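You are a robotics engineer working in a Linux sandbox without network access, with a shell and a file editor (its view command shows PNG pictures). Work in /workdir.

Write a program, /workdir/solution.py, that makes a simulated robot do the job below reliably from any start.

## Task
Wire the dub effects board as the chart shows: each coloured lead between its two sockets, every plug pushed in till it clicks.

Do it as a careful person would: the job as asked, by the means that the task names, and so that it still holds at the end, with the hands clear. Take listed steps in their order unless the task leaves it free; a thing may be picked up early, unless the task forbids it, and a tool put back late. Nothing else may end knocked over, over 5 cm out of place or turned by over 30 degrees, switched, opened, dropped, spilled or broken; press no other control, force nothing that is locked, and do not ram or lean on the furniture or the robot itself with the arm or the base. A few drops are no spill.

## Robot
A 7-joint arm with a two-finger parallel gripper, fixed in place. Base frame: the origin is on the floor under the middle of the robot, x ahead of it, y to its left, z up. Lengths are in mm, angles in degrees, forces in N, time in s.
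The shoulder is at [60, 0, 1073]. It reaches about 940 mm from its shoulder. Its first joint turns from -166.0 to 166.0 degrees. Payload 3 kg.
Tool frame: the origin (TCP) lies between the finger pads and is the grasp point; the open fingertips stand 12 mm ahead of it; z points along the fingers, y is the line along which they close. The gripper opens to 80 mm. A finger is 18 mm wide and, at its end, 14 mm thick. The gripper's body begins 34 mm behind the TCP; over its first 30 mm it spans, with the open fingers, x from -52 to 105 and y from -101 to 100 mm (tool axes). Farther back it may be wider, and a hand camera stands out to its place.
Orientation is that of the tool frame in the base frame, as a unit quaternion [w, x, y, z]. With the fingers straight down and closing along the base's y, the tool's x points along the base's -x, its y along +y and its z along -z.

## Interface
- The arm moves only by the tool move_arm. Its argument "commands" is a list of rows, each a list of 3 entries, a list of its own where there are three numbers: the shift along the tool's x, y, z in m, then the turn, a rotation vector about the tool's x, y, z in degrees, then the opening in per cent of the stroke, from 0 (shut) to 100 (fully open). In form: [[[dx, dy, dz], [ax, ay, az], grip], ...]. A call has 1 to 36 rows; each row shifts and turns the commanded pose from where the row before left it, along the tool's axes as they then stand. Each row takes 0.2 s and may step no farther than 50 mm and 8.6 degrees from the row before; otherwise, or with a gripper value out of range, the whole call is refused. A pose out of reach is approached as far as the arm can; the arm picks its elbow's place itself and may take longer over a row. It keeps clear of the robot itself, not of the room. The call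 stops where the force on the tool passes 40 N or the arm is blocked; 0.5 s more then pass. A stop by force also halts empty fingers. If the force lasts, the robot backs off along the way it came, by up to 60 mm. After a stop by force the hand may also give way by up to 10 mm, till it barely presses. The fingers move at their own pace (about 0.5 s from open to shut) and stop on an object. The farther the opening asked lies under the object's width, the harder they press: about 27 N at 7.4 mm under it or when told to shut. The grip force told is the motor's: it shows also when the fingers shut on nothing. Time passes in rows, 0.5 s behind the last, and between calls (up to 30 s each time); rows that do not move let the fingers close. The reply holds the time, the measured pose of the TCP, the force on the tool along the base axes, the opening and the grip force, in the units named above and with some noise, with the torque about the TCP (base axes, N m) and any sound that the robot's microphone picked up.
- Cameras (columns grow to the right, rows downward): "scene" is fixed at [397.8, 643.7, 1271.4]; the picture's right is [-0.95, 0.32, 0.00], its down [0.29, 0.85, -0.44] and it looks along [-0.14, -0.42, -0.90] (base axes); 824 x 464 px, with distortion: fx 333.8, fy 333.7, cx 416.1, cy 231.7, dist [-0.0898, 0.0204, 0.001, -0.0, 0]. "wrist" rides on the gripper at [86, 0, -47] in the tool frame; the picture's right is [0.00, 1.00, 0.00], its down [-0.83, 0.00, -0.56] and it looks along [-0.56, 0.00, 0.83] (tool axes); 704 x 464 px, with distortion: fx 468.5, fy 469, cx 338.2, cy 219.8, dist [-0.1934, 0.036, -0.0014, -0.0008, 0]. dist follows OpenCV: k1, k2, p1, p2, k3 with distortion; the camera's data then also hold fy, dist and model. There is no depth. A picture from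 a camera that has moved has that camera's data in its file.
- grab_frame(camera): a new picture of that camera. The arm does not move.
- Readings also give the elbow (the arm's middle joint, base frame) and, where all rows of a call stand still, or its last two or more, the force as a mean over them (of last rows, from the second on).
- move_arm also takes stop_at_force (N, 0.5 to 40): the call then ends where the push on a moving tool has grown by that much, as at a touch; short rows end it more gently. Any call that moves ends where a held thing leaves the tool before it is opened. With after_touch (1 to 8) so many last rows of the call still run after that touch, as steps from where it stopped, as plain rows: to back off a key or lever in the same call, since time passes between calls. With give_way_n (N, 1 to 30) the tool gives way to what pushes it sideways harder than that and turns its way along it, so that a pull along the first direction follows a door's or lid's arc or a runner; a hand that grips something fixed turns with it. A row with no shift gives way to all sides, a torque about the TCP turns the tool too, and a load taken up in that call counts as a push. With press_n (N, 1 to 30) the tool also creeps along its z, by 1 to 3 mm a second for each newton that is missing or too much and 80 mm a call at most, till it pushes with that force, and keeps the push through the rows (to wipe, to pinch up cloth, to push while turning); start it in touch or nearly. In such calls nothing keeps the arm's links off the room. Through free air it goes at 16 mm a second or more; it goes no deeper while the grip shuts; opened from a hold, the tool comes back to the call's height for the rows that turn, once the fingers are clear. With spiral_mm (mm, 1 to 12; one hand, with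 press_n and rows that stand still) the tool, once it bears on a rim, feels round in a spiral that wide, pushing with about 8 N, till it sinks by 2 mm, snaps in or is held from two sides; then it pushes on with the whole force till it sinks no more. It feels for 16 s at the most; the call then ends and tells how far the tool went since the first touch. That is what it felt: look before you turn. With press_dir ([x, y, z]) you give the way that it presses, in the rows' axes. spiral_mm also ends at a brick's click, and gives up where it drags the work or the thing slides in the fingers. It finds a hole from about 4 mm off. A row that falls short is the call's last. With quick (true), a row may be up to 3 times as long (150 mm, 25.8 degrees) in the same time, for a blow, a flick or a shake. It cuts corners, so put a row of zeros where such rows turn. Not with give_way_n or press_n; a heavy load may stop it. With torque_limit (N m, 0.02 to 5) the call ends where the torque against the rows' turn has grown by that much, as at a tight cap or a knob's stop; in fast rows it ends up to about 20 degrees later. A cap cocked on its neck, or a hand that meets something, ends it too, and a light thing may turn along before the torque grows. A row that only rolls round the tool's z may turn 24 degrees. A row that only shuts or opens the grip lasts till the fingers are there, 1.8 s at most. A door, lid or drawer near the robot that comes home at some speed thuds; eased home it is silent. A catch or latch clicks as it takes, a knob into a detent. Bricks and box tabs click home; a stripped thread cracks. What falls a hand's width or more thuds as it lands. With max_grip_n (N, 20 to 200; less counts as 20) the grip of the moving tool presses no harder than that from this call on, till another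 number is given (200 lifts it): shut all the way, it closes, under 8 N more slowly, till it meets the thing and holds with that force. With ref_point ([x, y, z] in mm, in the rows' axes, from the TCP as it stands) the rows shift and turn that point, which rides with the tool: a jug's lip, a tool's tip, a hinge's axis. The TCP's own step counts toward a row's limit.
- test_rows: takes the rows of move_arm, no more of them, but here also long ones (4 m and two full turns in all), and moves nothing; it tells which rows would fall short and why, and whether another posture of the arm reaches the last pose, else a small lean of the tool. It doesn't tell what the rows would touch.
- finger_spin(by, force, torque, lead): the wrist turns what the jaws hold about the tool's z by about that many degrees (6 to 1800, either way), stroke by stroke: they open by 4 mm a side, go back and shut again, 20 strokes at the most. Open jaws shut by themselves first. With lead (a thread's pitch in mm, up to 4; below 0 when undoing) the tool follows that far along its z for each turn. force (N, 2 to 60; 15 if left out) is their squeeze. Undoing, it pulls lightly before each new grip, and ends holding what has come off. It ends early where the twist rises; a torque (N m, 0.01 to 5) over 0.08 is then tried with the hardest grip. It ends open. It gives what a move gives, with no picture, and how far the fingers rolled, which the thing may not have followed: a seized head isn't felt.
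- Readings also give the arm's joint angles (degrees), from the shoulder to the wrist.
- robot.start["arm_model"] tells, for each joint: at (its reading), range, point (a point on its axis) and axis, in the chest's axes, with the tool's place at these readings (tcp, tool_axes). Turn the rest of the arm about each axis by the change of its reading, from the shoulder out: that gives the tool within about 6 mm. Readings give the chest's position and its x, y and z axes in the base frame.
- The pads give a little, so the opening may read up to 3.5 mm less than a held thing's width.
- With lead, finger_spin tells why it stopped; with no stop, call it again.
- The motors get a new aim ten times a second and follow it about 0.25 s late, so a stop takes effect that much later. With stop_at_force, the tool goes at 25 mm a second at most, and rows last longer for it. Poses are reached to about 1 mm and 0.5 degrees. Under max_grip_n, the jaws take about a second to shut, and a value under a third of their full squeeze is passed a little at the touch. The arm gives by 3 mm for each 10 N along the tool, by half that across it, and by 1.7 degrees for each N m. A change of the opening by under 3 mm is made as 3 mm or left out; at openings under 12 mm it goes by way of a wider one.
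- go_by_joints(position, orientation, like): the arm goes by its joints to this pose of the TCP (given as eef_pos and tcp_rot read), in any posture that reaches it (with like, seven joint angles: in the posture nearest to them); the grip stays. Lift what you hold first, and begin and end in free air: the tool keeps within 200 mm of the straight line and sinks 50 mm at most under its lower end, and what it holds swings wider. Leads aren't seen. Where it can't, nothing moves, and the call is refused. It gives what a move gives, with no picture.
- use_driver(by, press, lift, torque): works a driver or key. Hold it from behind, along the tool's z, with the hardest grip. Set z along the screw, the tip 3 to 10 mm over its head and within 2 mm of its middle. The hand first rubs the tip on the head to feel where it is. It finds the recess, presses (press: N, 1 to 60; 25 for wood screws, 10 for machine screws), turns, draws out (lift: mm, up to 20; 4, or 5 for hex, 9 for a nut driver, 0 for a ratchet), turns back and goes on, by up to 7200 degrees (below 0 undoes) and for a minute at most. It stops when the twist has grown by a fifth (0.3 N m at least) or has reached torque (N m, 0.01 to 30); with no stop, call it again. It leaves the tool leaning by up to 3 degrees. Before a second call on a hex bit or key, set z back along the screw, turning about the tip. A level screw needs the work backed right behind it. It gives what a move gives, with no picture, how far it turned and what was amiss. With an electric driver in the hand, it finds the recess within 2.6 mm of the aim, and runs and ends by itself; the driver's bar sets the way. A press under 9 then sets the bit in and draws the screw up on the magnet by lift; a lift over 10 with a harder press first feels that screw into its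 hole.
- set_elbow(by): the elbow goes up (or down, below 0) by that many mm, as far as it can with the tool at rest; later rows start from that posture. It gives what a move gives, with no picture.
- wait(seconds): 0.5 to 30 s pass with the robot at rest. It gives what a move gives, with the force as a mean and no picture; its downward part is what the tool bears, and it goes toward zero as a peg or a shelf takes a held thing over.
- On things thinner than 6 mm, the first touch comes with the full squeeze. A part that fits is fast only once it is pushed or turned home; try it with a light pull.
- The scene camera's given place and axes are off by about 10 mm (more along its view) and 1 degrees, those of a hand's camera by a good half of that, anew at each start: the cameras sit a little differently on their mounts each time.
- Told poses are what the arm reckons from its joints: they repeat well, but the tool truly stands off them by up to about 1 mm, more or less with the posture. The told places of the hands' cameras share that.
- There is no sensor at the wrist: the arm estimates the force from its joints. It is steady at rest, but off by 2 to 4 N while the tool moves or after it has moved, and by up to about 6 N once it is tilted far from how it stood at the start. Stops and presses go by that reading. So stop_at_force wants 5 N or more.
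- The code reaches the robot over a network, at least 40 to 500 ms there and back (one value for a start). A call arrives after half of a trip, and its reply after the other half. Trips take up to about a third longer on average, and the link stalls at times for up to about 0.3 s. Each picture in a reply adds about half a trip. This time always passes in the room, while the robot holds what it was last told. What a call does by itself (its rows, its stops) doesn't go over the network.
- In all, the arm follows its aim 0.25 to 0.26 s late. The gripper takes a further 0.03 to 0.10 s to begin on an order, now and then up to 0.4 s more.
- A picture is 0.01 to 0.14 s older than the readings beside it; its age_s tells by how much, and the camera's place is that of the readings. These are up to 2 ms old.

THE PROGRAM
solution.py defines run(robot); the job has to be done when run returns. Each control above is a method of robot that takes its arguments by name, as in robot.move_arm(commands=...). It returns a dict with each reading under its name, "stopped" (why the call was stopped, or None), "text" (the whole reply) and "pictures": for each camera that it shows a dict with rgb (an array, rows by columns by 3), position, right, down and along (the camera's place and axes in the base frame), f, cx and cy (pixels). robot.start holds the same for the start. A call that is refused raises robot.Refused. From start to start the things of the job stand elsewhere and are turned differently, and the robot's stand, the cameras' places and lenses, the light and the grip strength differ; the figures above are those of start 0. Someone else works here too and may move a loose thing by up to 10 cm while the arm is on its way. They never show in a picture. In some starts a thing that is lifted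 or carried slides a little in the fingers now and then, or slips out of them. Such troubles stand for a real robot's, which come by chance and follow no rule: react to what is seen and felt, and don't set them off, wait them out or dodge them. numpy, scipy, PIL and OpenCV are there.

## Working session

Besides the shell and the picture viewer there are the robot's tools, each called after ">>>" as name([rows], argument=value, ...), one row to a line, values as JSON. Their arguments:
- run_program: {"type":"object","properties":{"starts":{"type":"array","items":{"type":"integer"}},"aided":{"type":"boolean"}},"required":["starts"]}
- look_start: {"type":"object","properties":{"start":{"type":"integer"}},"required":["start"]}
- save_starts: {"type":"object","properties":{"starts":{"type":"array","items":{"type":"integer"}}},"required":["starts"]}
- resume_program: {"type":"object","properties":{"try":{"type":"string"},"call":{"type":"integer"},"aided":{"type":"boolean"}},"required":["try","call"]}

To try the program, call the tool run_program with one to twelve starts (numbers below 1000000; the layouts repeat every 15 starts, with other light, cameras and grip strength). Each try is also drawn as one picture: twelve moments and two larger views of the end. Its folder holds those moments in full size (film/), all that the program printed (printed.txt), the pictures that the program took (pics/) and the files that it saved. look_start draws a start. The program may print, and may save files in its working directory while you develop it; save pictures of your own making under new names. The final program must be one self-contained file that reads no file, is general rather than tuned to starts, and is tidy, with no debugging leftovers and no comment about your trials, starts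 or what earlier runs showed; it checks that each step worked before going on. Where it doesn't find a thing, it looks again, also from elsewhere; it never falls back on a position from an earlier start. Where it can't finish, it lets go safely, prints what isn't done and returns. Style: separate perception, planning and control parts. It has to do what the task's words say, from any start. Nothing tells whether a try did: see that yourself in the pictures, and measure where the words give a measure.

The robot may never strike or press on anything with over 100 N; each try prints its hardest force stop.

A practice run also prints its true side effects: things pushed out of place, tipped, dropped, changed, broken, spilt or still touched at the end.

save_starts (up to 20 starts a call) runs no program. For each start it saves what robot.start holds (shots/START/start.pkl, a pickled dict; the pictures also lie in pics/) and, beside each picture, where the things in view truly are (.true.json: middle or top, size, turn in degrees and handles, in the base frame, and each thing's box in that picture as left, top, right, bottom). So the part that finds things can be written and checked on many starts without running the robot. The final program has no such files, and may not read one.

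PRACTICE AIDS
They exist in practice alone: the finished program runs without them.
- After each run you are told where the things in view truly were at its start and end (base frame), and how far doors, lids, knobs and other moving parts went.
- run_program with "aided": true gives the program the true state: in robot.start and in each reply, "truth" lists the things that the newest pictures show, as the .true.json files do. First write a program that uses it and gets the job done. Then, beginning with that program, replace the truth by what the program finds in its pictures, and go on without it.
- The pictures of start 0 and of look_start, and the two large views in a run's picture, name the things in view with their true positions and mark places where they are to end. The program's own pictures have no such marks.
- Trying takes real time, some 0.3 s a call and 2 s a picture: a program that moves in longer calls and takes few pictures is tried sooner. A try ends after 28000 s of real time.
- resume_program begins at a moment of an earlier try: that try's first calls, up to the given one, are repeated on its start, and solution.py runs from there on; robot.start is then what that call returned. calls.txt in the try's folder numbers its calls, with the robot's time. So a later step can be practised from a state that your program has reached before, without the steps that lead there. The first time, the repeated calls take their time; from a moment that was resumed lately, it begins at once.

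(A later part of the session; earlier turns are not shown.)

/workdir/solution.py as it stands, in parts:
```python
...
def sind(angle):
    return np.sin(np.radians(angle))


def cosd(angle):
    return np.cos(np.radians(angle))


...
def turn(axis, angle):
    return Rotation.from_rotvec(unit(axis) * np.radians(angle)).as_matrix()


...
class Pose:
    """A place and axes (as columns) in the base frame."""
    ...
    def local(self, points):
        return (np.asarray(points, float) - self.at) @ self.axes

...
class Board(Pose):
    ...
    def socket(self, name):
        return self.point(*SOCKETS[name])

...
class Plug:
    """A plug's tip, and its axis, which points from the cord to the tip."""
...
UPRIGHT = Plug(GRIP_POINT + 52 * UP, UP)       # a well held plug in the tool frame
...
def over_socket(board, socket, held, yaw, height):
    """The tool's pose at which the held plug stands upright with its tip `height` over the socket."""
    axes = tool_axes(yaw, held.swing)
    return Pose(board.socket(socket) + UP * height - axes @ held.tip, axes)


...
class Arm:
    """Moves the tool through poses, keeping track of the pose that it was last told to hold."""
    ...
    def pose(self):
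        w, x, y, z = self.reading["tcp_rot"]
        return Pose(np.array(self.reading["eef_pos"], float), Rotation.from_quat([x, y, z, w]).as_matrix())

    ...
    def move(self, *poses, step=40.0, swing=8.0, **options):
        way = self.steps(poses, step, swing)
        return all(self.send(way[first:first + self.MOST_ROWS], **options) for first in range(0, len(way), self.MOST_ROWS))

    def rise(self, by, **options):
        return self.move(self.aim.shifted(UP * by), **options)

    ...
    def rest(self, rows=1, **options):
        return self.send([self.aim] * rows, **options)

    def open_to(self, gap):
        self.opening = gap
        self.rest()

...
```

```bash
cd /workdir && cat dev/trace.py dev/load.py dev/heldset.py dev/show.py dev/notes.sh dev/build.sh; cat dev/proto.py | head -500
```

```text
# ======== development tracing
import pickle, traceback, time as _time
np.set_printoptions(precision=1, suppress=True, linewidth=200)
class Rec:
    def __init__(s,robot): s.r=robot; s.start=robot.start; s.Refused=robot.Refused; s.log=[]; s.state={k:v for k,v in robot.start.items() if k!='pictures'}; s.n=0; s.truth=robot.start.get('truth')
    def __getattr__(s,name):
        def call(**kw):
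            r=getattr(s.r,name)(**kw); s.n+=1
            if 'eef_pos' in r: s.state={k:v for k,v in r.items() if k not in('pictures','truth','text')}
            if name=='grab_frame':
                s.truth=r.get('truth'); p=dict(r['pictures'][kw['camera']]); p['rgb']=cv2.imencode('.png',p['rgb'])[1]
                s.log.append(dict(tag='/'.join(_stack),colour=_G.get('colour'),call=s.n,cam=kw['camera'],pic=p,truth=r.get('truth'),state=s.state))
            elif r.get('stopped') or r.get('heard'): _note('   !',name,(r.get('stopped') or '')[:70],r.get('heard') or '',_where())
            return r
        return call
_stack=[]; _G={}
def _note(*a): print(f"[{_G['r'].n}]",*a,file=_G['f'],flush=True)
def _i(x): return '('+','.join(str(int(round(float(k)))) for k in x)+')'
def _where():
    j=_G['job']; st=_G['r'].state; b=j.board
    return f"t{st['time']:.0f} at{_i(b.local(st['eef_pos']) if b else st['eef_pos'])} F{_i(st['contact_force'])} gap{st['finger_gap']} q{_i(st['joint angles'])}"
def _pl(p):
    b=_G['job'].board
    return 'None' if p is None else f"{_i(b.local(p.at(39)))}h{wrap(heading(p.axis)-b.yaw):.0f}d{np.degrees(np.arcsin(-p.axis[2])):.0f}s{p.score:.2f}"
def _tr(c):
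    b=_G['job'].board
    return 'T:'+' '.join(f"{_i(b.local(t['centre']))}t{t['tilt']:.0f}" for t in _G['r'].truth or [] if t['name']==f'{c} plug')
def _th():
    P=_G['job'].arm.pose; ts=[t for t in _G['r'].truth or [] if t['name']==f"{_G['colour']} plug"]
    if not ts: return ''
    t=min(ts,key=lambda t:np.linalg.norm(np.array(t['centre'])-P.at)); x=level(P.yaw); a=x*sind(t['tilt'])-UP*cosd(t['tilt'])
    return 'T:'+_h(Plug(np.array(t['centre'])+39*a,a).seen_from(P))
def _h(h): g=h.at(h.reach); return f"sw{h.swing:.0f} reach{h.reach:.1f} grip({g[0]:.1f},{g[2]:.1f}) tip{h.tip}"
def _wrap(owner,name,show=None):
    f=owner[name] if isinstance(owner,dict) else getattr(owner,name)
    def g(*a,**k):
        _stack.append(name)
        if name=='wire': _G['colour']=a[1]
        try: r=f(*a,**k)
        except Setback as e:
            if not getattr(e,'told',0): e.told=1; _note('SETBACK','/'.join(_stack[1:]),e,_where())
            raise
        finally: _stack.pop()
        if show:
            try: s=show(r,*a,**k)
            except Exception as e: s='trace error '+repr(e)
            if s is not None: _note(name,s)
        return r
    if isinstance(owner,dict): owner[name]=g
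    else: setattr(owner,name,g)
_w=lambda r,*a,**k:_where()
_wrap(Job,'find_board',lambda r,j:f"{[float(x) for x in j.board.at]} {j.board.yaw} {[float(x) for x in j.arm.mount]}")
_wrap(Job,'find_wiring'); _wrap(Job,'find_leads',lambda r,j:' '.join(c+_i(j.board.local(j.last_seen[c])) if c in j.last_seen else c+'?' for c in r))
_wrap(Job,'wire',lambda r,j,c:f'{c} ======== '+_where())
_wrap(Job,'look_round',lambda r,j,c,p,t:f"{c} {_i(j.board.local(p))} {[_pl(x) for x in r]} {_tr(c)}")
_wrap(Job,'inspect',lambda r,j:f"{len(j.home)} {j.loose}")
_wrap(Job,'recover',_w); _wrap(Job,'insert'); _wrap(Job,'pick_up'); _wrap(Job,'stand_upright'); _wrap(Job,'grip_in',_w); _wrap(Job,'pull_out',_w)
_wrap(globals(),'plug_again',lambda r,v,c,p:f"{_pl(r)} {_tr(c)}")
_wrap(globals(),'held_plug',lambda r,v,c:f"{_h(r)} sc{r.score:.2f} n{len(v)} {_th()}")
_wrap(globals(),'height_in_socket',lambda r,v,b,s,c:f"{s} {r}" if r is None or abs(r)>1.2 or len(v)==1 else None)
_wrap(Hand,'pick',lambda r,h,g:f"open{g.opening:.0f} cost{g.cost:.1f} yaw{wrap(g.pose.yaw-h.board.yaw):.0f} "+_where())
_wrap(Hand,'plug_in',lambda r,h,s,held,yaw:f"{s} yaw{wrap(yaw-h.board.yaw):.0f} "+_where())
for _n in('swing_upright','lay_out','put_down'): _wrap(Hand,_n,_w)
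for _n in('measure_grip','hover','release','withdraw','push_home'): _wrap(Hand,_n)
_run=run; _init=Job.__init__
def _init2(s,robot): _G['job']=s; _init(s,robot)
Job.__init__=_init2
def run(robot):
    _G['r']=Rec(robot); _G['f']=open('notes.txt','w')
    try: _run(_G['r'])
    except Exception: _note(traceback.format_exc()); print(traceback.format_exc()[-400:])
    finally: _note('END',_where(),f'cpu{_time.process_time():.0f}'); pickle.dump(_G['r'].log,open('log.pkl','wb'))
import glob,pickle,json,sys
sys.path.insert(0,'/workdir/dev')
from mont import mont
for _f in sorted(glob.glob('/workdir/src/*.py')):
    exec(compile(open(_f).read(),_f,'exec'),globals())
np.set_printoptions(precision=2, suppress=True, linewidth=160)
def bgr(x): return np.ascontiguousarray(x[...,::-1])
def loadlog(run):
    L=pickle.load(open(glob.glob(f'/workdir/runs/{run:03d}_*/log.pkl')[0],'rb'))
    for l in L: l['pic']['rgb']=cv2.imdecode(l['pic']['rgb'],1)
    return L
def toolpose(l):
    w,x,y,z=l['state']['tcp_rot']; return Pose(np.array(l['state']['eef_pos']),Rotation.from_quat([x,y,z,w]).as_matrix())
def logof(run,s):
    L=pickle.load(open(f'/workdir/runs/{run:03d}_start{s}/log.pkl','rb'))
    for l in L: l['pic']['rgb']=cv2.imdecode(l['pic']['rgb'],1)
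    return L
def flat_truth(truth,colour):
    """initial plugs: direction away from the lead's centre"""
    lead=[t for t in truth if t['name']==colour+' patch lead']
    out=[]
    for t in truth:
        if t['name']==colour+' plug' and lead:
            c=np.array(t['centre']); a=max((level(t['yaw']+k*90) for k in range(4)),key=lambda a:a@(c-np.array(lead[0]['centre'])))
            out.append(Plug(c+39*a,a))
    return out
S8=(19,20,27,33,7,10,8,2,21,14)
def calof(run,s):
    import re
    t=[l for l in open(f'/workdir/runs/{run:03d}_start{s}/notes.txt') if 'board' in l][0]
    x=[float(k) for k in re.findall(r'-?\d+\.\d+(?:e-?\d+)?',t.replace('float64',''))]
    return Board(x[:3],x[3]),np.array(x[4:10])
class Lazy(dict):
    def __getitem__(s,k):
        v=dict.__getitem__(s,k)
        return dict(v,rgb=cv2.imdecode(v['rgb'],1)) if k=='pic' else v
def logof(run,s): return [Lazy(l) for l in pickle.load(open(f'/workdir/runs/{run:03d}_start{s}/log.pkl','rb'))]
def true_held(l):
    P=toolpose(l); ts=[t for t in l['truth'] if t['name'].endswith('plug')]
    if not ts: return None,None
    t=min(ts,key=lambda t:np.linalg.norm(np.array(t['centre'])-P.world([0,0,10]))); c=np.array(t['centre'])
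    if np.linalg.norm(c-P.at)>40: return None,None
    x=unit(np.cross(P.axes[:,1],-UP)); a=x*sind(t['tilt'])-UP*cosd(t['tilt'])
    return Plug(c+39*a,a).seen_from(P),t['name'].split()[0]
def theta(h): return heading([h.axis[2],h.axis[0]])
def draw(im,v,p,col=(0,0,255),off=(0,0),k=1):
    for q in outline(v,p.tip[None],p.axis[None])[0][0]: cv2.circle(im,tuple(np.int32(np.round((q-off+0.5)*k-0.5))),1,col,-1)
exec(open('/workdir/dev/load.py').read())
def held_truths(l):
    P=toolpose(l); ts=[t for t in l['truth'] or [] if t['name']==l['colour']+' plug']
    if not ts: return []
    t=min(ts,key=lambda t:np.linalg.norm(np.array(t['centre'])-P.world([0,0,10]))); c=np.array(t['centre'])
    if np.linalg.norm(c-P.at)>40: return []
    out=[]
    for sg in (1,-1):
        a=sg*level(P.yaw)*sind(t['tilt'])-UP*cosd(t['tilt']); out.append(Plug(c+39*a,a).seen_from(P))
    return out
def groups(run,s):
    L=logof(run,s); b,m=calof(run,s); G=[]
    for l in L:
        if l['tag'].endswith('measure_grip'):
            if G and l['call']-G[-1][-1]['call']==2: G[-1].append(l)
            else: G.append([l])
    for g in G:
        if len(g)>=2 and held_truths(g[1]): yield g,[View(l['pic'],m).seen_from(toolpose(l)) for l in g],g[0]['colour'],held_truths(g[1])
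def crop(v,h,T=None,k=1.1):
    im=cv2.resize(bgr(v.rgb)[104:464,270:450],None,fx=k,fy=k,interpolation=cv2.INTER_CUBIC); im=np.uint8(255*(im/255)**0.7)
    if T is not None: draw(im,v,T,(0,255,0),off=(270,104),k=k)
    draw(im,v,h,off=(270,104),k=k); return im
exec(open('/workdir/dev/load.py').read())
# show.py run start cols scale call call ...   (nearest picture at or after the call)
run,s,cols,scale=int(sys.argv[1]),int(sys.argv[2]),int(sys.argv[3]),float(sys.argv[4]); L=logof(run,s); ims=[];lab=[]
for c in sys.argv[5:]:
    l=min(L,key=lambda l:abs(l['call']-int(c)-0.1)); im=bgr(l['pic']['rgb']); ims.append(np.uint8(255*(im/255)**0.8)); lab.append(f"{l['call']} {l['tag'].split('/')[-1]}")
mont(ims,cols,'/workdir/tmp/a.png',scale,lab)
#!/bin/bash
# notes.sh run start [grep pattern]
cat /workdir/runs/$(printf %03d $1)_start$2/notes.txt | grep -E "${3:-.}" | cut -c1-200
#!/bin/bash
cd /workdir; if [ "$1" = final ]; then cat src/*.py > solution.py; else cat src/*.py dev/trace.py > solution.py; fi; python3 -c "import solution" && wc -l solution.py
def viewpose(target,yaw,lean,dist):
    axes=tool_axes(yaw,lean)
    return Pose(target-axes@(CAMERA_AXES[:,2]*dist+CAMERA_AT),axes)
def yaw_of(p): return heading(np.cross(p.axes[:,1],-UP))
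def lean_of(p): return float(np.degrees(np.arcsin(-p.axes[2,0])))
def rel(at,yaw): return wrap(yaw-heading(at-[60,0,0])-180-45)+45
def sweep(a,b):
    """poses from a to b turning the way the wrist allows"""
    ya,yb=yaw_of(a),yaw_of(b)
    d=rel(b.at,yb)-rel(a.at,ya)+wrap(heading(b.at-[60,0,0])-heading(a.at-[60,0,0]))
    n=int(abs(d)//60)+1
    return [Pose(a.at+(b.at-a.at)*k/n,tool_axes(ya+d*k/n,lean_of(a)+(lean_of(b)-lean_of(a))*k/n)) for k in range(1,n+1)]
def at_height(p,z): return Pose(np.array([p.at[0],p.at[1],max(z,p.at[2])]),p.axes)
class Proto:
    def __init__(s,robot):
        s.r=Rec(robot); s.arm=Arm(s.r); s.f=open('notes.txt','w')
    def note(s,*a):
        print(*a,file=s.f,flush=True)
    def say(s,tag):
        a=s.arm; s.note(f'[{s.r.n}] {tag}: t{a.reading["time"]} uvz',s.board.local(a.pose.at)+[0,0,s.board.at[2]],'F',a.force,'gap',a.gap,'q',np.round(a.reading['joint angles']),a.reading['stopped'] or '',a.reading.get('heard') or '')
    def look(s,tag,cam='wrist'):
        s.r.tag=tag; return s.arm.look(cam)
    def travel(s,p,z=1000,**kw):
        a=at_height(s.arm.aim,z); b=at_height(p,z)
        return s.arm.move(a,*sweep(a,b),p,**kw)
    def survey(s):
        arm=s.arm; arm.opening=100.
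        board,f=spot_board(View(s.r.start['pictures']['scene']),770); V=[]
        for k,(u,v,yaw,lean,dist) in enumerate([(0,20,0,-15,350),(0,40,0,-28,230),(-60,40,55,0,260),(0,40,0,14,260),(60,40,-55,0,260)]):
            p=viewpose(board.point(u,v),board.yaw-90+yaw,lean,dist); arm.move(p,p); V.append(s.look('board'))
            if k==0: board,f=spot_board(V[0],770,board)
        s.board,arm.mount,g=calibrate(V,board); s.note('board',list(s.board.at),s.board.yaw,list(arm.mount),g)
    def truth(s,colour):
        return [t for t in s.r.truth if t['name']==colour+' plug']
    def tell(s,colour):
        s.note('   truth',[(s.board.local(t['centre']).round(),t['tilt'],round(wrap(t['yaw']-s.board.yaw))) for t in s.truth(colour)])
    def held(s,colour,tag):
        s.look(tag); P=s.arm.pose
        t=min(s.truth(colour),key=lambda t:np.linalg.norm(np.array(t['centre'])-P.at))
        c=np.array(t['centre']); x=level(yaw_of(P)); a=x*sind(t['tilt'])-UP*cosd(t['tilt'])
        h=Plug(c+39*a,a).seen_from(P); h.tip[1]=0
        s.note('   held',h.at(39),'theta',round(heading([h.axis[2],h.axis[0]])),'s at z5.7/x0',round(float((h.tip-[0,0,5.7])@h.axis),1))
        return h
    def first(s,colour,side):
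        b=s.board; p=viewpose(b.point(side*350,0,-40),b.yaw-90-side*10,-12,390); s.travel(p); s.arm.rest()
        P=find_plugs([s.look('leads')],colour,b.table_z,lambda x:np.abs(b.local(x)[...,0])>198,flat=True)[:2]
        return max(P,key=lambda p:abs(b.local(p.middle)[0]))
    def glide(s,poses,speed=22):
        """smooth motion through poses"""
        arm=s.arm; fine=[p for _,p in arm.rows(poses,1.0,8/speed*0.9)]; n=len(fine); k=0.; out=[]; i=0
        while k<n:
            i+=1; v=min(speed,speed*i/6,np.sqrt(2*speed/6*(n-k))+0.3); k=min(n,k+v); out.append(fine[max(0,int(k)-1)])
        return arm.move(*out,step=45,swing=8.5)
    def second(s,colour,side,socket):
        b=s.board; V=[]; c=b.socket(socket)+side*200*b.axes[:,0]; c[2]=b.table_z
        for yaw,lean in((-40,-8),(40,-8)):
            p=viewpose(c,b.yaw-90+yaw,lean,350); s.travel(p,980); s.arm.rest(); V.append(s.look('free'))
        s.tell(colour)
        P=find_plugs(V,colour,b.table_z,lambda x:np.abs(b.local(x)[...,0])>180)
        P=[fit_edges(V,p,lambda g:[])[0] for p in P[:1]]
        s.note('   found',[(b.local(p.at(39)).round(),round(90+np.degrees(np.arcsin(p.axis[2]))),round(wrap(heading(p.axis)-b.yaw)),round(p.score,2)) for p in P])
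        return P[0]
    def pick(s,colour,plug):
        arm=s.arm; R=tool_axes(heading(plug.axis)); G=plug.at(51)+UP*3; G[2]=max(G[2],s.board.table_z+13.2)
        arm.opening=30/.8; s.travel(Pose(G+UP*110,R),980); arm.rest(); v=s.look('above'); s.tell(colour)
        z0,t0=plug.middle[2],plug.axis[2]
        plug,ag=fit_edges([v],polish_plug([v],colour,plug,0,flat=True),lambda g:[(g.middle[2]-z0)/0.7,(g.axis[2]-t0)/0.02])
        s.note('   again',s.board.local(plug.at(39)).round(1),round(ag,2))
        R=tool_axes(heading(plug.axis)); G=plug.at(51)+UP*3; G[2]=max(G[2],s.board.table_z+13.2)
        arm.move(Pose(G+UP*25,R)); s.look('near'); s.tell(colour)
        arm.move(Pose(G,R),step=6,stop_at_force=12); s.say('down'); s.look('around'); s.tell(colour); arm.open_to(0); s.say('grip')
        assert arm.gap>12,'missed'
        arm.move(Pose(G+UP*70,R),step=20)
        return s.held(colour,'picked')
    def pivot(s,colour,h,side,z=850):
        arm,b=s.arm,s.board; n=-side*b.axes[:,0]; S=float((h.tip-[0,0,5.7])@h.axis); Pt=h.at(S); th=heading([h.axis[2],h.axis[0]])
        def pose(beta,phi,back=-0.5):
            R=tool_axes(heading(n),phi); ax=n*cosd(beta)-UP*sind(beta)
            return Pose(b.point(side*177,-35,-6)-n*(2.6+back)-ax*(S-3)-R@Pt,R)
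        b0=90-th+25
        p=pose(b0,25,12); s.travel(p.shifted(UP*40),z,step=25); s.say('by wall'); s.look('bywall','scene'); arm.move(p,step=15)
        way=[pose(b0,25)]+[pose(be,ph) for be,ph in((32,25),(40,25),(50,20),(60,10),(65,0),(72,-10),(74,-20)) if 90-be+ph<th-3]
        arm.move(*way,step=3,swing=3); s.say('pivoted')
        arm.move(arm.aim.shifted(-n*10),step=5); arm.move(arm.aim.shifted(UP*30),step=15)
        assert arm.gap>12,'lost'
        return s.held(colour,'pivoted')
    def insert(s,colour,h,socket,yaw,z=860):
        arm,b=s.arm,s.board; th=heading([h.axis[2],h.axis[0]]); R=tool_axes(yaw,th)
        def at(height): return Pose(b.socket(socket)+UP*height-R@h.tip,R)
        s.travel(at(8),z,step=20); arm.rest(); s.say('over '+socket); h=s.held(colour,'over'); s.look('over','scene'); s.tell(colour)
        assert arm.gap>12,'lost'
        arm.heard=[]; th=heading([h.axis[2],h.axis[0]]); R=tool_axes(yaw,th); arm.move(at(4),step=5)
        ok=arm.move(at(-8),step=3,stop_at_force=10); s.say('entered')
        if not ok:
            s.look('rim'); arm.rest(5,press_n=20,spiral_mm=5); arm.aim=arm.pose; s.say('spiral')
        if not arm.heard:
            z=at(-33).at[2]; arm.move(arm.aim.shifted(UP*(z-arm.aim.at[2])),step=4); s.say('pushed')
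        for k in range(6):
            if arm.heard or arm.force[2]>30: break
            arm.move(arm.aim.shifted(-UP*2.5)); s.say('more')
        s.look('home'); arm.move(arm.aim.shifted(UP*0.3*max(0,arm.force[2]-3)))
        arm.open_to(24); s.look('seated')
        arm.move(arm.aim.shifted(UP*40),step=10); ok=arm.move(at_height(arm.aim,980),step=25,stop_at_force=6); s.say('left'); s.look('left','scene'); s.tell(colour)
        if not ok: s.look('hooked'); arm.move(at_height(arm.aim,980),step=10); s.say('left2')
        if abs(arm.reading['joint angles'][2])>35: arm.reading=s.r.set_elbow(by=150); s.say('elbow')
    def lay(s,colour,h,lies,side,socket):
        arm,b=s.arm,s.board; u,v=SOCKETS[socket]; R=tool_axes(b.yaw+90*(1+side)); down=Pose(b.point(u+side*190,v,340),R)
        if lies!=side:
            a=Pose(b.point(lies*220,-35,430),tool_axes(yaw_of(arm.aim))); c=Pose(b.point(side*220,-35,430),R)
            s.glide([a]+sweep(a,c)+[down])
        else: s.glide([Pose(b.point(lies*220,-35,200),R),down.shifted(UP*20)])
        arm.rest(3); s.say('hanging'); s.look('high','scene'); s.tell(colour)
        s.glide([down.shifted(-UP*40),Pose(b.point(u,v,130),R)],15); s.look('laid','scene'); s.tell(colour)
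    def lead(s,colour,lies,side,A,B):
        b=s.board; s.note('==',colour)
        try:
            h=s.pick(colour,s.first(colour,lies))
            h=s.pivot(colour,h,lies); inward=b.yaw+90*(1+side); s.lay(colour,h,lies,side,A)
            s.insert(colour,h,A,inward)
            h=s.pick(colour,s.second(colour,side,A)); h=s.pivot(colour,h,side)
            s.insert(colour,h,B,inward,z=920)
        except (AssertionError,IndexError,ValueError) as e:
            s.note('FAILED',repr(e)); print(colour,'failed',repr(e),s.r.n); s.arm.open_to(30); s.arm.move(at_height(s.arm.aim,1000))
def run(robot):
    p=Proto(robot)
    try:
        p.survey()
        p.lead('red',-1,-1,'SAMPLER OUT','FILTER IN')
        p.lead('blue',1,1,'ECHO IN','SEND')
        p.lead('white',-1,1,'ECHO OUT','RETURN')
        p.lead('green',-1,-1,'CH 2','SIREN OUT')
        p.lead('yellow',1,-1,'CH 1','FILTER OUT')
        for yaw in (-30,30):
            p.travel(viewpose(p.board.point(0,40),p.board.yaw-90+yaw,0,380)); p.look('end')
    finally: p.r.save()
```

```bash
cd /workdir && ls runs | tail -8; ls runs/011_start0; head -150 runs/011_start0/notes.txt | cut -c1-190
```

```text
008_start8
009_start0
010_start0
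010_start19
010_start27
010_start7
011_start0
011_start19
calls.txt
film
film.png
log.pkl
notes.txt
pics
printed.txt
solution.py
[11] find_board [404.3575030389802, 432.29762539659674, 769.7283962963667] -44.868182172003294 [-9.926377732587504, 0.7417852762926304, 4.978652487577512, -0.012644295680216208, 0.0066664455
[19] find_leads red(-232,-27,-32) blue(254,-58,-32) yellow(314,-91,-32) white(-326,3,-32) green(-462,-45,-32)
[23] look_round red (-232,-27,-32) ['(-236,-33,-31)h-123d-4s0.99', '(-269,-10,-31)h-123d-4s0.99'] T:(-269,-9,-33)t90 (-238,-32,-33)t90
[25] plug_again (-269,-10,-32)h-125d-3s1.00 T:(-269,-9,-33)t90 (-238,-32,-33)t90
[27] plug_again (-269,-10,-32)h-125d-3s0.95 T:(-269,-9,-33)t90 (-238,-32,-33)t90
[32] pick open29 cost0.4 yaw-125 t52 at(-262,0,12) F(1,0,0) gap13.6 q(76,40,-1,106,1,34,64)
[35] held_plug sw88 reach50.7 grip(0.0,4.2) tip[50.7 -0.6  5.6] sc1.14 n2 T:sw90 reach51.1 grip(0.0,4.4) tip[51.1  0.2  4.7]
[39] swing_upright t70 at(-204,-36,58) F(1,0,-2) gap14.1 q(58,33,20,111,-35,55,-34)
[42] held_plug sw4 reach52.0 grip(-7.2,6.2) tip[-3.4  0.7 58.1] sc1.15 n2 T:sw4 reach50.7 grip(-5.7,6.1) tip[-2.4 -0.2 56.7]
[45] lay_out t84 at(-118,-1,135) F(-1,2,0) gap14.1 q(41,19,23,121,-11,42,-64)
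[49] held_plug sw5 reach51.1 grip(-6.4,6.2) tip[-2.1  0.4 57.2] sc1.36 n2 T:sw4 reach50.6 grip(-5.5,6.1) tip[-1.8  0.2 56.6]
[55]    ! move_arm  snap t99 at(-112,1,27) F(-2,4,12) gap14.1 q(41,33,20,122,-13,27,-66)
[56] plug_in SAMPLER OUT yaw0 t100 at(-112,1,27) F(-2,4,7) gap14.1 q(41,33,20,121,-13,27,-66)
[60] height_in_socket SAMPLER OUT 1.5
[64] look_round red (-308,0,0) ['(-310,-12,-25)h134d-12s1.00'] T:(-119,1,10)t1 (-311,-11,-27)t102
[66] plug_again (-311,-12,-26)h134d-12s1.00 T:(-119,1,10)t1 (-311,-11,-27)t102
[68] plug_again (-310,-12,-27)h134d-11s0.94 T:(-119,1,10)t1 (-311,-11,-27)t102
[73] pick open29 cost0.4 yaw134 t136 at(-300,-22,14) F(1,1,-1) gap13.6 q(43,48,36,108,-48,31,-160)
[76] held_plug sw93 reach52.4 grip(-0.0,4.8) tip[52.3  0.1  2.3] sc0.93 n2 T:sw94 reach54.4 grip(-0.1,4.3) tip[54.2 -0.2  0.6]
[78] held_plug sw99 reach52.7 grip(0.2,6.7) tip[52.2 -0.8 -1.9] sc0.95 n3 T:sw94 reach54.3 grip(-0.1,4.3) tip[54.1  0.8  0.6]
[78] SETBACK stand_upright the plug sits badly in the fingers t141 at(-300,-22,64) F(1,1,0) gap13.6 q(39,42,42,111,-44,35,-162)
[84] put_down t160 at(-234,10,38) F(0,1,0) gap44.7 q(77,36,-4,108,4,36,70)
[85] recover t167 at(-235,9,210) F(1,0,0) gap44.7 q(77,20,-4,106,2,55,72)
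[89] look_round red (-235,10,-40) ['(-230,23,-33)h30d1s1.00'] T:(-118,1,10)t0 (-230,23,-33)t90
[91] plug_again (-231,23,-33)h30d1s0.96 T:(-118,1,10)t0 (-230,23,-33)t90
[93] plug_again (-232,22,-34)h29d1s0.94 T:(-118,1,10)t0 (-230,23,-33)t90
[98] pick open29 cost0.6 yaw29 t187 at(-242,15,14) F(0,1,-1) gap13.6 q(64,41,9,105,-11,35,-84)
[101] held_plug sw90 reach54.1 grip(0.0,4.7) tip[54.1 -0.9  5. ] sc1.14 n2 T:sw90 reach54.6 grip(0.0,5.3) tip[54.6 -0.8  5.3]
[105] swing_upright t203 at(-204,-36,62) F(0,0,-1) gap14.1 q(85,31,-9,112,-17,49,-46)
[108] held_plug sw5 reach56.2 grip(-9.6,6.5) tip[-4.6  0.8 62.6] sc1.02 n2 T:sw3 reach53.1 grip(-4.6,5.9) tip[-2.  -0.1 58.9]
[108] SETBACK stand_upright the plug sits badly in the fingers t204 at(-204,-36,87) F(1,0,-1) gap14.1 q(85,28,-9,112,-17,52,-47)
[111]    ! move_arm stopped in row 5: the force on the tool changed by as much as was aske  t214 at(-234,90,19) F(0,1,1) gap14.1 q(88,52,-22,87,24,46,57)
[113] put_down t217 at(-234,90,79) F(1,0,-2) gap45.1 q(89,46,-24,88,21,50,58)
[114] recover t223 at(-234,91,210) F(2,0,0) gap45.1 q(91,36,-27,85,17,63,60)
[118] look_round red (-235,90,-40) ['(-206,14,-29)h20d-4s1.00'] T:(-118,1,10)t0 (-206,14,-29)t94
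[120] plug_again (-207,14,-29)h21d-5s0.96 T:(-118,1,10)t0 (-206,14,-29)t94
[122] plug_again (-208,14,-29)h20d-6s0.92 T:(-118,1,10)t0 (-206,14,-29)t94
[127] pick open29 cost0.0 yaw20 t242 at(-220,10,14) F(1,1,-1) gap13.4 q(77,39,-5,108,1,33,-83)
[130] held_plug sw90 reach52.8 grip(-0.0,2.6) tip[52.7 -0.3  2.5] sc1.22 n2 T:sw91 reach53.8 grip(-0.1,3.0) tip[53.8 -0.7  1.8]
[134] swing_upright t258 at(-204,-35,58) F(2,0,-2) gap14.1 q(98,33,-22,112,-6,47,-53)
[137] held_plug sw5 reach51.5 grip(-5.1,6.2) tip[-0.5  0.  57.5] sc1.21 n2 T:sw4 reach51.2 grip(-4.1,6.0) tip[-0.3 -0.6 57.1]
[141] held_plug sw5 reach52.3 grip(-5.2,6.2) tip[-0.2  0.  58.2] sc1.21 n2 T:sw5 reach51.2 grip(-4.0,6.1) tip[ 0.7 -0.4 57.1]
[147]    ! move_arm  snap t277 at(-61,1,27) F(-3,1,10) gap14.1 q(73,30,-14,123,27,29,-99)
[148] plug_in FILTER IN yaw0 t278 at(-61,1,27) F(-3,2,6) gap14.1 q(73,30,-14,123,27,29,-99)
[152] height_in_socket FILTER IN 1.0
[152] wire red ======== t289 at(-60,1,210) F(1,0,-1) gap24.2 q(75,9,-19,122,11,49,-87)
[156] look_round blue (254,-58,-32) ['(256,-65,-31)h-81d-5s1.00', '(216,-71,-31)h-81d-3s1.00'] T:(215,-70,-33)t90 (255,-65,-33)t90
[158] plug_again (255,-65,-31)h-82d-5s1.00 T:(215,-70,-33)t90 (255,-65,-33)t90
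[160] plug_again (255,-65,-32)h-82d-5s0.90 T:(215,-70,-33)t90 (255,-65,-33)t90
[165] pick open22 cost1.7 yaw-82 t311 at(252,-52,12) F(0,0,1) gap13.6 q(54,32,-27,127,29,29,-48)
[168] held_plug sw92 reach51.1 grip(0.0,7.2) tip[51.1 -0.5  5.6] sc1.15 n2 T:sw88 reach51.6 grip(-0.0,5.9) tip[51.5 -0.3  8. ]
[172] swing_upright t328 at(205,-35,60) F(-1,0,-1) gap14.1 q(66,32,-42,122,52,54,33)
[175] held_plug sw6 reach51.0 grip(-5.1,6.2) tip[ 0.3 -0.7 57. ] sc1.19 n2 T:sw6 reach51.7 grip(-5.2,6.2) tip[-0.2 -0.3 57.7]
[178] lay_out t343 at(119,1,135) F(1,0,1) gap14.1 q(88,23,-50,125,26,43,66)
[182] held_plug sw6 reach51.9 grip(-5.9,6.4) tip[-0.2 -0.5 57.9] sc1.27 n2 T:sw6 reach51.4 grip(-4.5,6.1) tip[ 0.5 -0.2 57.3]
[188]    ! move_arm  snap t357 at(112,1,27) F(-4,-3,12) gap14.1 q(82,37,-39,124,32,31,66)
[189] plug_in ECHO IN yaw-180 t358 at(112,1,27) F(-3,-2,8) gap14.1 q(82,37,-39,124,32,31,66)
[194] height_in_socket ECHO IN 0.5
[198] look_round blue (308,0,0) ['(276,27,-25)h-22d-1s0.96'] T:(277,30,-31)t81 (118,0,9)t1
[200] plug_again (278,30,-26)h-16d-1s0.98 T:(277,30,-31)t81 (118,0,9)t1
[202] plug_again (279,30,-27)h-15d-1s0.99 T:(277,30,-31)t81 (118,0,9)t1
[207] pick open29 cost0.0 yaw-15 t390 at(265,34,17) F(0,1,-2) gap13.9 q(44,39,-18,110,21,34,-109)
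[210] held_plug sw81 reach51.0 grip(-0.1,6.4) tip[50.2 -0.3 14.8] sc1.01 n2 T:sw82 reach51.6 grip(-0.2,7.0) tip[50.9 -0.2 13.7]
[214] swing_upright t408 at(203,-35,60) F(1,1,0) gap13.9 q(72,36,-49,121,58,58,30)
[217] held_plug sw3 reach56.6 grip(-8.8,6.1) tip[-6.2 -0.4 62.6] sc1.41 n2 T:sw2 reach56.0 grip(-6.8,5.9) tip[-4.9 -0.3 61.9]
[221] held_plug sw-4 reach56.1 grip(-5.2,5.4) tip[-9.  -0.2 61.3] sc1.16 n2 T:sw2 reach56.0 grip(-7.0,6.0) tip[-5.  -0.  61.9]
[225]    ! move_arm stopped in row 5: the force on the tool changed by as much as was aske  t424 at(51,80,62) F(1,0,1) gap13.9 q(88,46,-47,106,49,50,60)
[226] SETBACK insert/plug_in the pin didn't find the socket t441 at(45,79,56) F(1,-4,6) gap13.9 q(87,45,-44,106,48,49,61)
[231] held_plug sw9 reach52.3 grip(-2.4,6.1) tip[ 5.6 -0.4 57.7] sc1.21 n2 T:sw20 reach52.5 grip(-6.0,7.9) tip[11.9 -0.4 57.2]
[235]    ! move_arm stopped in row 4: the force on the tool changed by as much as was aske  t456 at(52,80,59) F(1,1,1) gap13.9 q(93,49,-49,107,38,45,71)
[236] SETBACK insert/plug_in the pin didn't find the socket t473 at(51,85,55) F(-2,-2,7) gap13.9 q(91,49,-47,105,36,45,70)
[241] held_plug sw20 reach50.8 grip(-2.8,6.7) tip[14.2 -0.8 54.5] sc1.23 n2 T:sw31 reach50.0 grip(-4.4,8.3) tip[21.2 -0.5 51.3]
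[245] swing_upright t490 at(203,-33,58) F(1,0,-2) gap14.1 q(65,32,-40,121,52,54,33)
[248] held_plug sw5 reach53.6 grip(-9.3,6.4) tip[-5.1 -0.7 59.9] sc1.39 n2 T:sw4 reach52.7 grip(-7.5,6.2) tip[-3.9 -0.5 58.8]
[253]    ! move_arm  snap t504 at(49,77,29) F(1,-3,12) gap14.1 q(81,44,-35,110,34,35,41)
[254] plug_in SEND yaw-150 t504 at(49,77,29) F(4,-2,6) gap14.1 q(82,43,-35,110,34,35,41)
[259] height_in_socket SEND 1.5
[259] wire blue ======== t516 at(48,76,207) F(1,0,0) gap24.0 q(85,22,-41,110,14,51,53)
[263] look_round yellow (314,-91,-32) ['(352,-100,-34)h-96d6s1.00', '(313,-98,-31)h-94d-4s1.00'] T:(313,-97,-33)t90 (353,-101,-33)t90
[265] plug_again (313,-97,-31)h-95d-3s0.99 T:(313,-97,-33)t90 (353,-101,-33)t90
[267] plug_again (313,-97,-32)h-95d-1s0.97 T:(313,-97,-33)t90 (353,-101,-33)t90
[272] pick open29 cost0.0 yaw-95 t536 at(313,-84,13) F(0,-1,1) gap13.6 q(51,33,-30,128,36,28,-48)
[275] held_plug sw89 reach51.3 grip(0.0,4.8) tip[51.3 -0.5  5.2] sc1.21 n2 T:sw90 reach51.2 grip(0.0,4.8) tip[51.2 -0.8  5.1]
[279] swing_upright t552 at(203,-34,59) F(0,0,-1) gap14.1 q(68,34,-44,121,54,56,32)
[282] held_plug sw6 reach52.6 grip(-8.6,6.6) tip[-3.  -0.4 58.9] sc1.39 n2 T:sw5 reach51.9 grip(-6.8,6.3) tip[-2.6  0.4 57.9]
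[286] lay_out t574 at(-112,80,136) F(0,1,2) gap14.1 q(102,40,-48,101,36,55,-96)
[290] held_plug sw5 reach52.1 grip(-6.4,6.3) tip[-1.6  0.3 58.2] sc1.28 n2 T:sw7 reach51.3 grip(-6.3,6.5) tip[-0.1 -0.4 57.4]
[296]    ! move_arm  snap t590 at(-108,76,28) F(1,0,12) gap14.1 q(101,51,-44,104,56,44,-64)
[297] plug_in CH 1 yaw-45 t591 at(-108,76,28) F(1,2,6) gap14.1 q(101,51,-44,104,56,44,-64)
[302] height_in_socket CH 1 1.0
[306] look_round yellow (-302,80,0) ['(-219,122,-26)h-161d16s0.93'] T:(-112,81,9)t1 (-219,122,-26)t73
[308] plug_again (-219,122,-27)h-161d16s1.00 T:(-112,81,9)t1 (-219,122,-26)t73
[310] plug_again (-219,122,-27)h-161d16s1.00 T:(-112,81,9)t1 (-219,122,-26)t73
[315] pick open38 cost7.5 yaw-137 t625 at(-210,125,23) F(1,0,-1) gap13.6 q(95,61,-38,78,42,55,49)
[318] held_plug sw73 reach49.1 grip(-0.3,6.8) tip[46.6 -1.  21.1] sc1.08 n2 T:sw74 reach49.2 grip(-0.3,6.8) tip[47.  -0.2 20.4]
[322] swing_upright t642 at(-205,-36,58) F(1,1,-1) gap13.9 q(108,36,-33,113,3,47,-59)
[325] held_plug sw7 reach53.4 grip(-8.8,6.8) tip[-2.3  0.2 59.8] sc1.38 n2 T:sw6 reach53.9 grip(-7.2,6.5) tip[-1.4  0.  60. ]
[329] held_plug sw7 reach53.1 grip(-8.7,6.7) tip[-2.4  0.1 59.5] sc1.39 n2 T:sw8 reach52.4 grip(-7.7,6.8) tip[-0.3  0.5 58.7]
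[335]    ! move_arm  snap t661 at(-18,0,29) F(-1,0,15) gap14.1 q(78,31,-24,124,39,31,-112)
[336] plug_in FILTER OUT yaw0 t662 at(-18,0,29) F(1,2,6) gap14.1 q(78,31,-24,124,39,31,-112)
[340] height_in_socket FILTER OUT 1.5
[340] wire yellow ======== t672 at(-16,-1,209) F(1,1,-1) gap24.0 q(85,9,-34,124,16,49,-94)
[344] look_round white (-326,3,-32) ['(-366,-1,-34)h-99d4s0.84', '(-328,-4,-33)h-98d-2s0.81', '(-165,-26,74)h28d43s0.59'] T:(-366,-3,-33)t90 (-328,-7,-33)t90
[346] plug_again (-328,-3,-33)h-98d-1s0.91 T:(-366,-3,-33)t90 (-328,-7,-33)t90
[348] plug_again None T:(-366,-3,-33)t90 (-328,-7,-33)t90
[348] SETBACK pick_up the plug isn't where it was seen t689 at(-326,11,8) F(0,0,0) gap22.0 q(101,50,-24,93,28,43,26)
[349] recover t698 at(-325,10,210) F(0,1,-1) gap22.0 q(107,32,-33,93,19,61,32)
[353] look_round white (-327,3,-33) ['(-365,0,-32)h-97d-12s0.87', '(-328,-6,-26)h-96d-7s0.80', '(-195,-39,97)h-165d-79s0.51'] T:(-366,-3,-33)t90 (-328,-7,-33)t90
[355] plug_again (-327,-6,-26)h-99d-6s0.87 T:(-366,-3,-33)t90 (-328,-7,-33)t90
[357] plug_again None T:(-366,-3,-33)t90 (-328,-7,-33)t90
[357] SETBACK pick_up the plug isn't where it was seen t712 at(-325,7,11) F(2,1,1) gap22.2 q(102,50,-26,92,31,47,25)
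[358] recover t721 at(-325,6,210) F(0,0,-2) gap22.2 q(107,33,-34,92,22,64,31)
[362] look_round white (-328,1,-26) ['(-364,-2,-28)h-92d-14s0.87', '(-328,-6,-29)h-99d-11s0.81', '(-151,44,15)h69d64s0.59'] T:(-366,-3,-33)t90 (-328,-7,-33)t90
[364] plug_again (-365,-1,-29)h-95d-13s0.96 T:(-366,-3,-33)t90 (-328,-7,-33)t90
[366] plug_again (-365,0,-29)h-95d-12s0.60 T:(-366,-3,-33)t90 (-328,-7,-33)t90
[371] pick open22 cost1.0 yaw-95 t741 at(-364,13,15) F(0,2,-1) gap13.6 q(99,57,-25,78,32,60,24)
[373]    ! move_arm stopped in row 2: the held thing left the tool; the commanded pose is   t743 at(-364,13,40) F(0,0,-1) gap0.0 q(101,54,-27,79,33,62,24)
[373] SETBACK pick_up/measure_grip the fingers don't hold just a plug's barrel t743 at(-364,13,40) F(0,0,-1) gap0.0 q(101,54,-27,79,33,62,24)
[375] recover t752 at(-364,13,210) F(1,2,-1) gap24.0 q(102,41,-31,76,26,77,28)
[379] look_round white (-364,13,40) ['(-362,-6,-29)h-93d-10s0.86', '(-327,-5,-27)h-99d-13s0.83'] T:(-361,-7,-32)t90 (-327,-7,-33)t90
[381] plug_again (-361,-8,-30)h-91d-10s0.98 T:(-361,-7,-32)t90 (-327,-7,-33)t90
[383] plug_again (-361,-9,-30)h-91d-9s0.29 T:(-361,-7,-32)t90 (-327,-7,-33)t90
[388] pick open22 cost3.9 yaw-91 t771 at(-361,4,14) F(1,0,-1) gap13.6 q(102,54,-26,83,32,54,21)
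[391] held_plug sw82 reach50.0 grip(0.0,5.5) tip[49.6 -0.2 12.7] sc1.06 n2 T:sw83 reach49.9 grip(-0.1,6.2) tip[49.4  0.1 12.3]
[395] swing_upright t789 at(-204,-36,59) F(1,0,-1) gap13.9 q(104,35,-29,113,0,47,-57)
[398] held_plug sw5 reach53.2 grip(-7.4,6.3) tip[-2.8  0.1 59.4] sc0.97 n2 T:sw4 reach53.7 grip(-7.2,6.2) tip[-3.2 -0.3 59.7]
[400] held_plug sw5 reach54.1 grip(-8.9,6.5) tip[-3.9  0.1 60.4] sc1.15 n3 T:sw4 reach53.7 grip(-7.3,6.2) tip[-3.3 -0.3 59.8]
[404] lay_out t814 at(158,0,134) F(1,-1,1) gap13.9 q(78,21,-44,125,22,41,65)
[408] held_plug sw9 reach54.4 grip(-9.9,7.3) tip[-1.5 -1.1 61. ] sc0.91 n2 T:sw7 reach53.7 grip(-7.5,6.6) tip[-0.8 -0.4 59.9]
[410] held_plug sw9 reach54.2 grip(-9.5,7.1) tip[-1.3 -0.6 60.7] sc0.92 n3 T:sw7 reach53.7 grip(-6.9,6.6) tip[-0.2 -0.3 59.8]
[422] SETBACK insert/plug_in/push_home the plug didn't click t844 at(158,13,26) F(2,4,10) gap13.2 q(45,33,-9,115,7,41,-194)
[427] held_plug sw9 reach53.2 grip(-12.1,7.6) tip[-4.  -1.2 60.1] sc0.95 n2 T:sw9 reach51.8 grip(-10.2,7.4) tip[-1.7 -0.6 58.5]
[429] held_plug sw9 reach53.3 grip(-12.4,7.6) tip[-4.4 -1.2 60.3] sc0.94 n3 T:sw10 reach52.4 grip(-10.6,7.5) tip[-2.  -0.3 59.1]
[429] SETBACK insert/stand_upright the plug sits badly in the fingers t859 at(149,-6,183) F(1,1,-3) gap13.6 q(100,16,-63,130,12,38,44)
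[432]    ! move_arm stopped in row 5: the force on the tool changed by as much as was aske  t877 at(235,-10,18) F(-1,-1,1) gap13.6 q(152,-52,-125,118,-62,47,20)
[434] put_down t880 at(234,-12,79) F(1,0,-2) gap44.7 q(146,-47,-117,120,-56,51,18)
[442] height_in_socket FILTER OUT 4.0
[442] height_in_socket SIREN OUT None
[442] height_in_socket CH 2 None
[442] height_in_socket ECHO OUT None
[442] height_in_socket RETURN None
[442] height_in_socket SEND 1.5
[442] inspect 5 {'FILTER OUT': 4.0}
[442] recover t896 at(-56,-57,220) F(2,0,-1) gap79.6 q(94,-3,-34,136,-16,44,77)
[446] look_round white (235,-10,-40) ['(215,-40,-27)h-56d-5s0.92', '(245,-90,-28)h-103d-14s0.76'] T:(216,-41,-31)t83 (244,-89,-32)t90
[448] plug_again (245,-88,-29)h-104d-13s0.91 T:(216,-41,-31)t83 (244,-89,-32)t90
[450] plug_again (244,-91,-30)h-105d-14s0.69 T:(216,-41,-31)t83 (244,-89,-32)t90
[453]    ! move_arm stopped in row 5: the force on the tool changed by as much as was aske  t916 at(247,-78,-18) F(1,1,3) gap31.7 q(64,42,-39,123,46,43,-15)
[453] SETBACK pick_up/pick something is in the fingers' way t916 at(247,-78,-18) F(1,1,3) gap31.7 q(64,42,-39,123,46,43,-15)
[455] recover t927 at(246,-79,209) F(0,1,0) gap31.5 q(86,11,-65,125,15,62,6)
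```

View /workdir/start0/pics/000_scene.png

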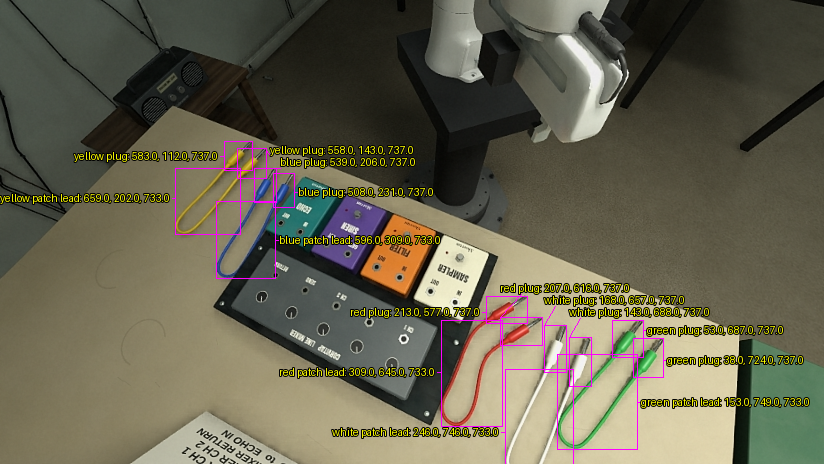

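```bash
cd /workdir && sed -n 44,60p runs/011_start0/calls.txt | cut -c1-160; head -1 runs/011_start0/notes.txt; cat > dev/e6.py <<'E'

np.set_printoptions(precision=1, suppress=True, linewidth=200)
def run(robot):
    b=Board([404.3575030389802, 432.29762539659674, 769.7283962963667],-44.868182172003294)
    arm=Arm(robot); arm.opening=0.; f=open('notes.txt','w'); S='SAMPLER OUT'; yaw=b.yaw
    def say(t):
        r=arm.reading; print(t,f"t{r['time']:.0f}",b.local(arm.pose.at),'F',np.array(r['contact_force'])@b.axes,'T',np.round(np.array(r['wrist_torque'])@b.axes*10,1),arm.gap,(r['stopped'] or '')[:40],r.get('heard') or '',file=f,flush=True)
    def truth():
        t=robot.grab_frame(camera='wrist')['truth']; print('   truth',[(b.local(x['centre']),x['tilt']) for x in t if x['name']=='red plug'],file=f,flush=True)
    held=Plug(np.array([-2.1,0.3,57.0]),np.array([sind(4),0,cosd(4)]))
    at=lambda h:over_socket(b,S,held,yaw,h)
    arm.move(at(20),step=15); arm.move(at(4),step=5); arm.rest(3); say('over')
    for d in (4,8,12,15):
        arm.move(at(-d),step=3); arm.rest(3); say(f'd{d}')
    truth(); arm.open_to(22); arm.rest(3); say('open'); truth()
    held=UPRIGHT; arm.move(at(-15),step=3); arm.open_to(0); arm.rest(3); say('regrip'); truth()
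    for d in (17,19,21,23,25,27,29,31,33,35):
        arm.move(at(-d),step=3); say(f'   d{d}'); arm.rest(3); say(f'd{d}')
    truth()
    def trial(tag,shift=(0,0),tilt=(0,0)):
        arm.move(at(-15),step=4); say('  back '+tag)
        R=turn(b.axes[:,0],tilt[0])@turn(b.axes[:,1],tilt[1]); c=b.socket(S)
        def p(d):
            q=at(-d); return Pose(c+R@(at(-15).at-c)+(q.at-at(-15).at)+b.axes@[*shift,0],R@q.axes)
        arm.move(p(15),step=3); arm.rest(3); say('  '+tag); arm.heard=''
        for d in (32,34.5,37,39.5):
            arm.move(p(d),step=4); say(f'  {tag} d{d}')
            if 'snap' in arm.heard: break
        truth()
        arm.move(p(30),step=3); arm.open_to(22); arm.move(at(-30),step=4); arm.open_to(0)
    trial('plain'); trial('u1.5',(1.5,0)); trial('v1.5',(0,1.5)); trial('u3',(3,0)); trial('v3',(0,3))
    trial('tu3',tilt=(3,0)); trial('tv3',tilt=(0,3)); trial('tu6',tilt=(6,0)); trial('tv6',tilt=(0,6))
    arm.open_to(24); arm.rise(60)
E
cat src/*.py dev/e6.py > solution.py
```

```text
44 78.7 s move_arm
45 84.4 s move_arm
46 85.9 s move_arm
47 86.2 s grab_frame
48 87.4 s move_arm
49 87.6 s grab_frame
50 90.3 s move_arm
51 92.0 s move_arm
52 94.3 s move_arm
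53 96.0 s move_arm
54 97.9 s move_arm
55 98.8 s move_arm
56 99.7 s move_arm
57 101.3 s move_arm
58 105.0 s move_arm
59 105.2 s grab_frame
60 110.6 s move_arm
[11] find_board [404.3575030389802, 432.29762539659674, 769.7283962963667] -44.868182172003294 [-9.926377732587504, 0.7417852762926304, 4.978652487577512, -0.012644295680216208, 0.006666445511851182, 0.005826563719389068]
```

>>> resume_program(try="011_start0", call=50, aided=true)

```text
start 0: the program ran to its end; ended at 267 s after 147 calls; force stops 0; side effects: none; picture: runs/012_start0/film.png
truly, at the start (base frame, mm): green patch lead middle [153.0, 749.0, 733.0]; green plug middle [38.0, 724.0, 737.0], turned -68.0 degrees; green plug middle [53.0, 687.0, 737.0], turned -68.0 degrees; white patch lead middle [246.0, 746.0, 733.0]; white plug middle [143.0, 688.0, 737.0], turned -51.0 degrees; white plug middle [168.0, 657.0, 737.0], turned -51.0 degrees; red patch lead middle [309.0, 645.0, 733.0]; red plug middle [207.0, 616.0, 737.0], turned -80.0 degrees; red plug middle [213.0, 577.0, 737.0], turned -80.0 degrees; blue patch lead middle [596.0, 309.0, 733.0]; blue plug middle [508.0, 231.0, 737.0], turned -37.0 degrees; blue plug middle [539.0, 206.0, 737.0], turned -38.0 degrees; yellow patch lead middle [659.0, 202.0, 733.0]; yellow plug middle [558.0, 143.0, 737.0], turned -50.0 degrees; yellow plug middle [583.0, 112.0, 737.0], turned -50.0 degrees
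truly, at the end (base frame, mm): green patch lead middle [153.0, 749.0, 733.0]; green plug middle [38.0, 724.0, 737.0], turned -68.0 degrees; green plug middle [53.0, 687.0, 737.0], turned -68.0 degrees; white patch lead middle [246.0, 745.0, 733.0]; white plug middle [143.0, 688.0, 737.0], turned -51.0 degrees; white plug middle [167.0, 659.0, 737.0], turned -53.0 degrees; red patch lead middle [232.0, 515.0, 771.0]; red plug middle [321.0, 516.0, 780.0], turned 31.0 degrees; red plug middle [187.0, 646.0, 742.0], turned 162.0 degrees; blue patch lead middle [596.0, 309.0, 733.0]; blue plug middle [508.0, 231.0, 737.0], turned -37.0 degrees; blue plug middle [539.0, 206.0, 737.0], turned -38.0 degrees; yellow patch lead middle [659.0, 202.0, 733.0]; yellow plug middle [558.0, 143.0, 737.0], turned -50.0 degrees; yellow plug middle [583.0, 112.0, 737.0], turned -50.0 degrees; patch chart middle [601.0, 780.0, 863.0], turned -43.0 degrees
```

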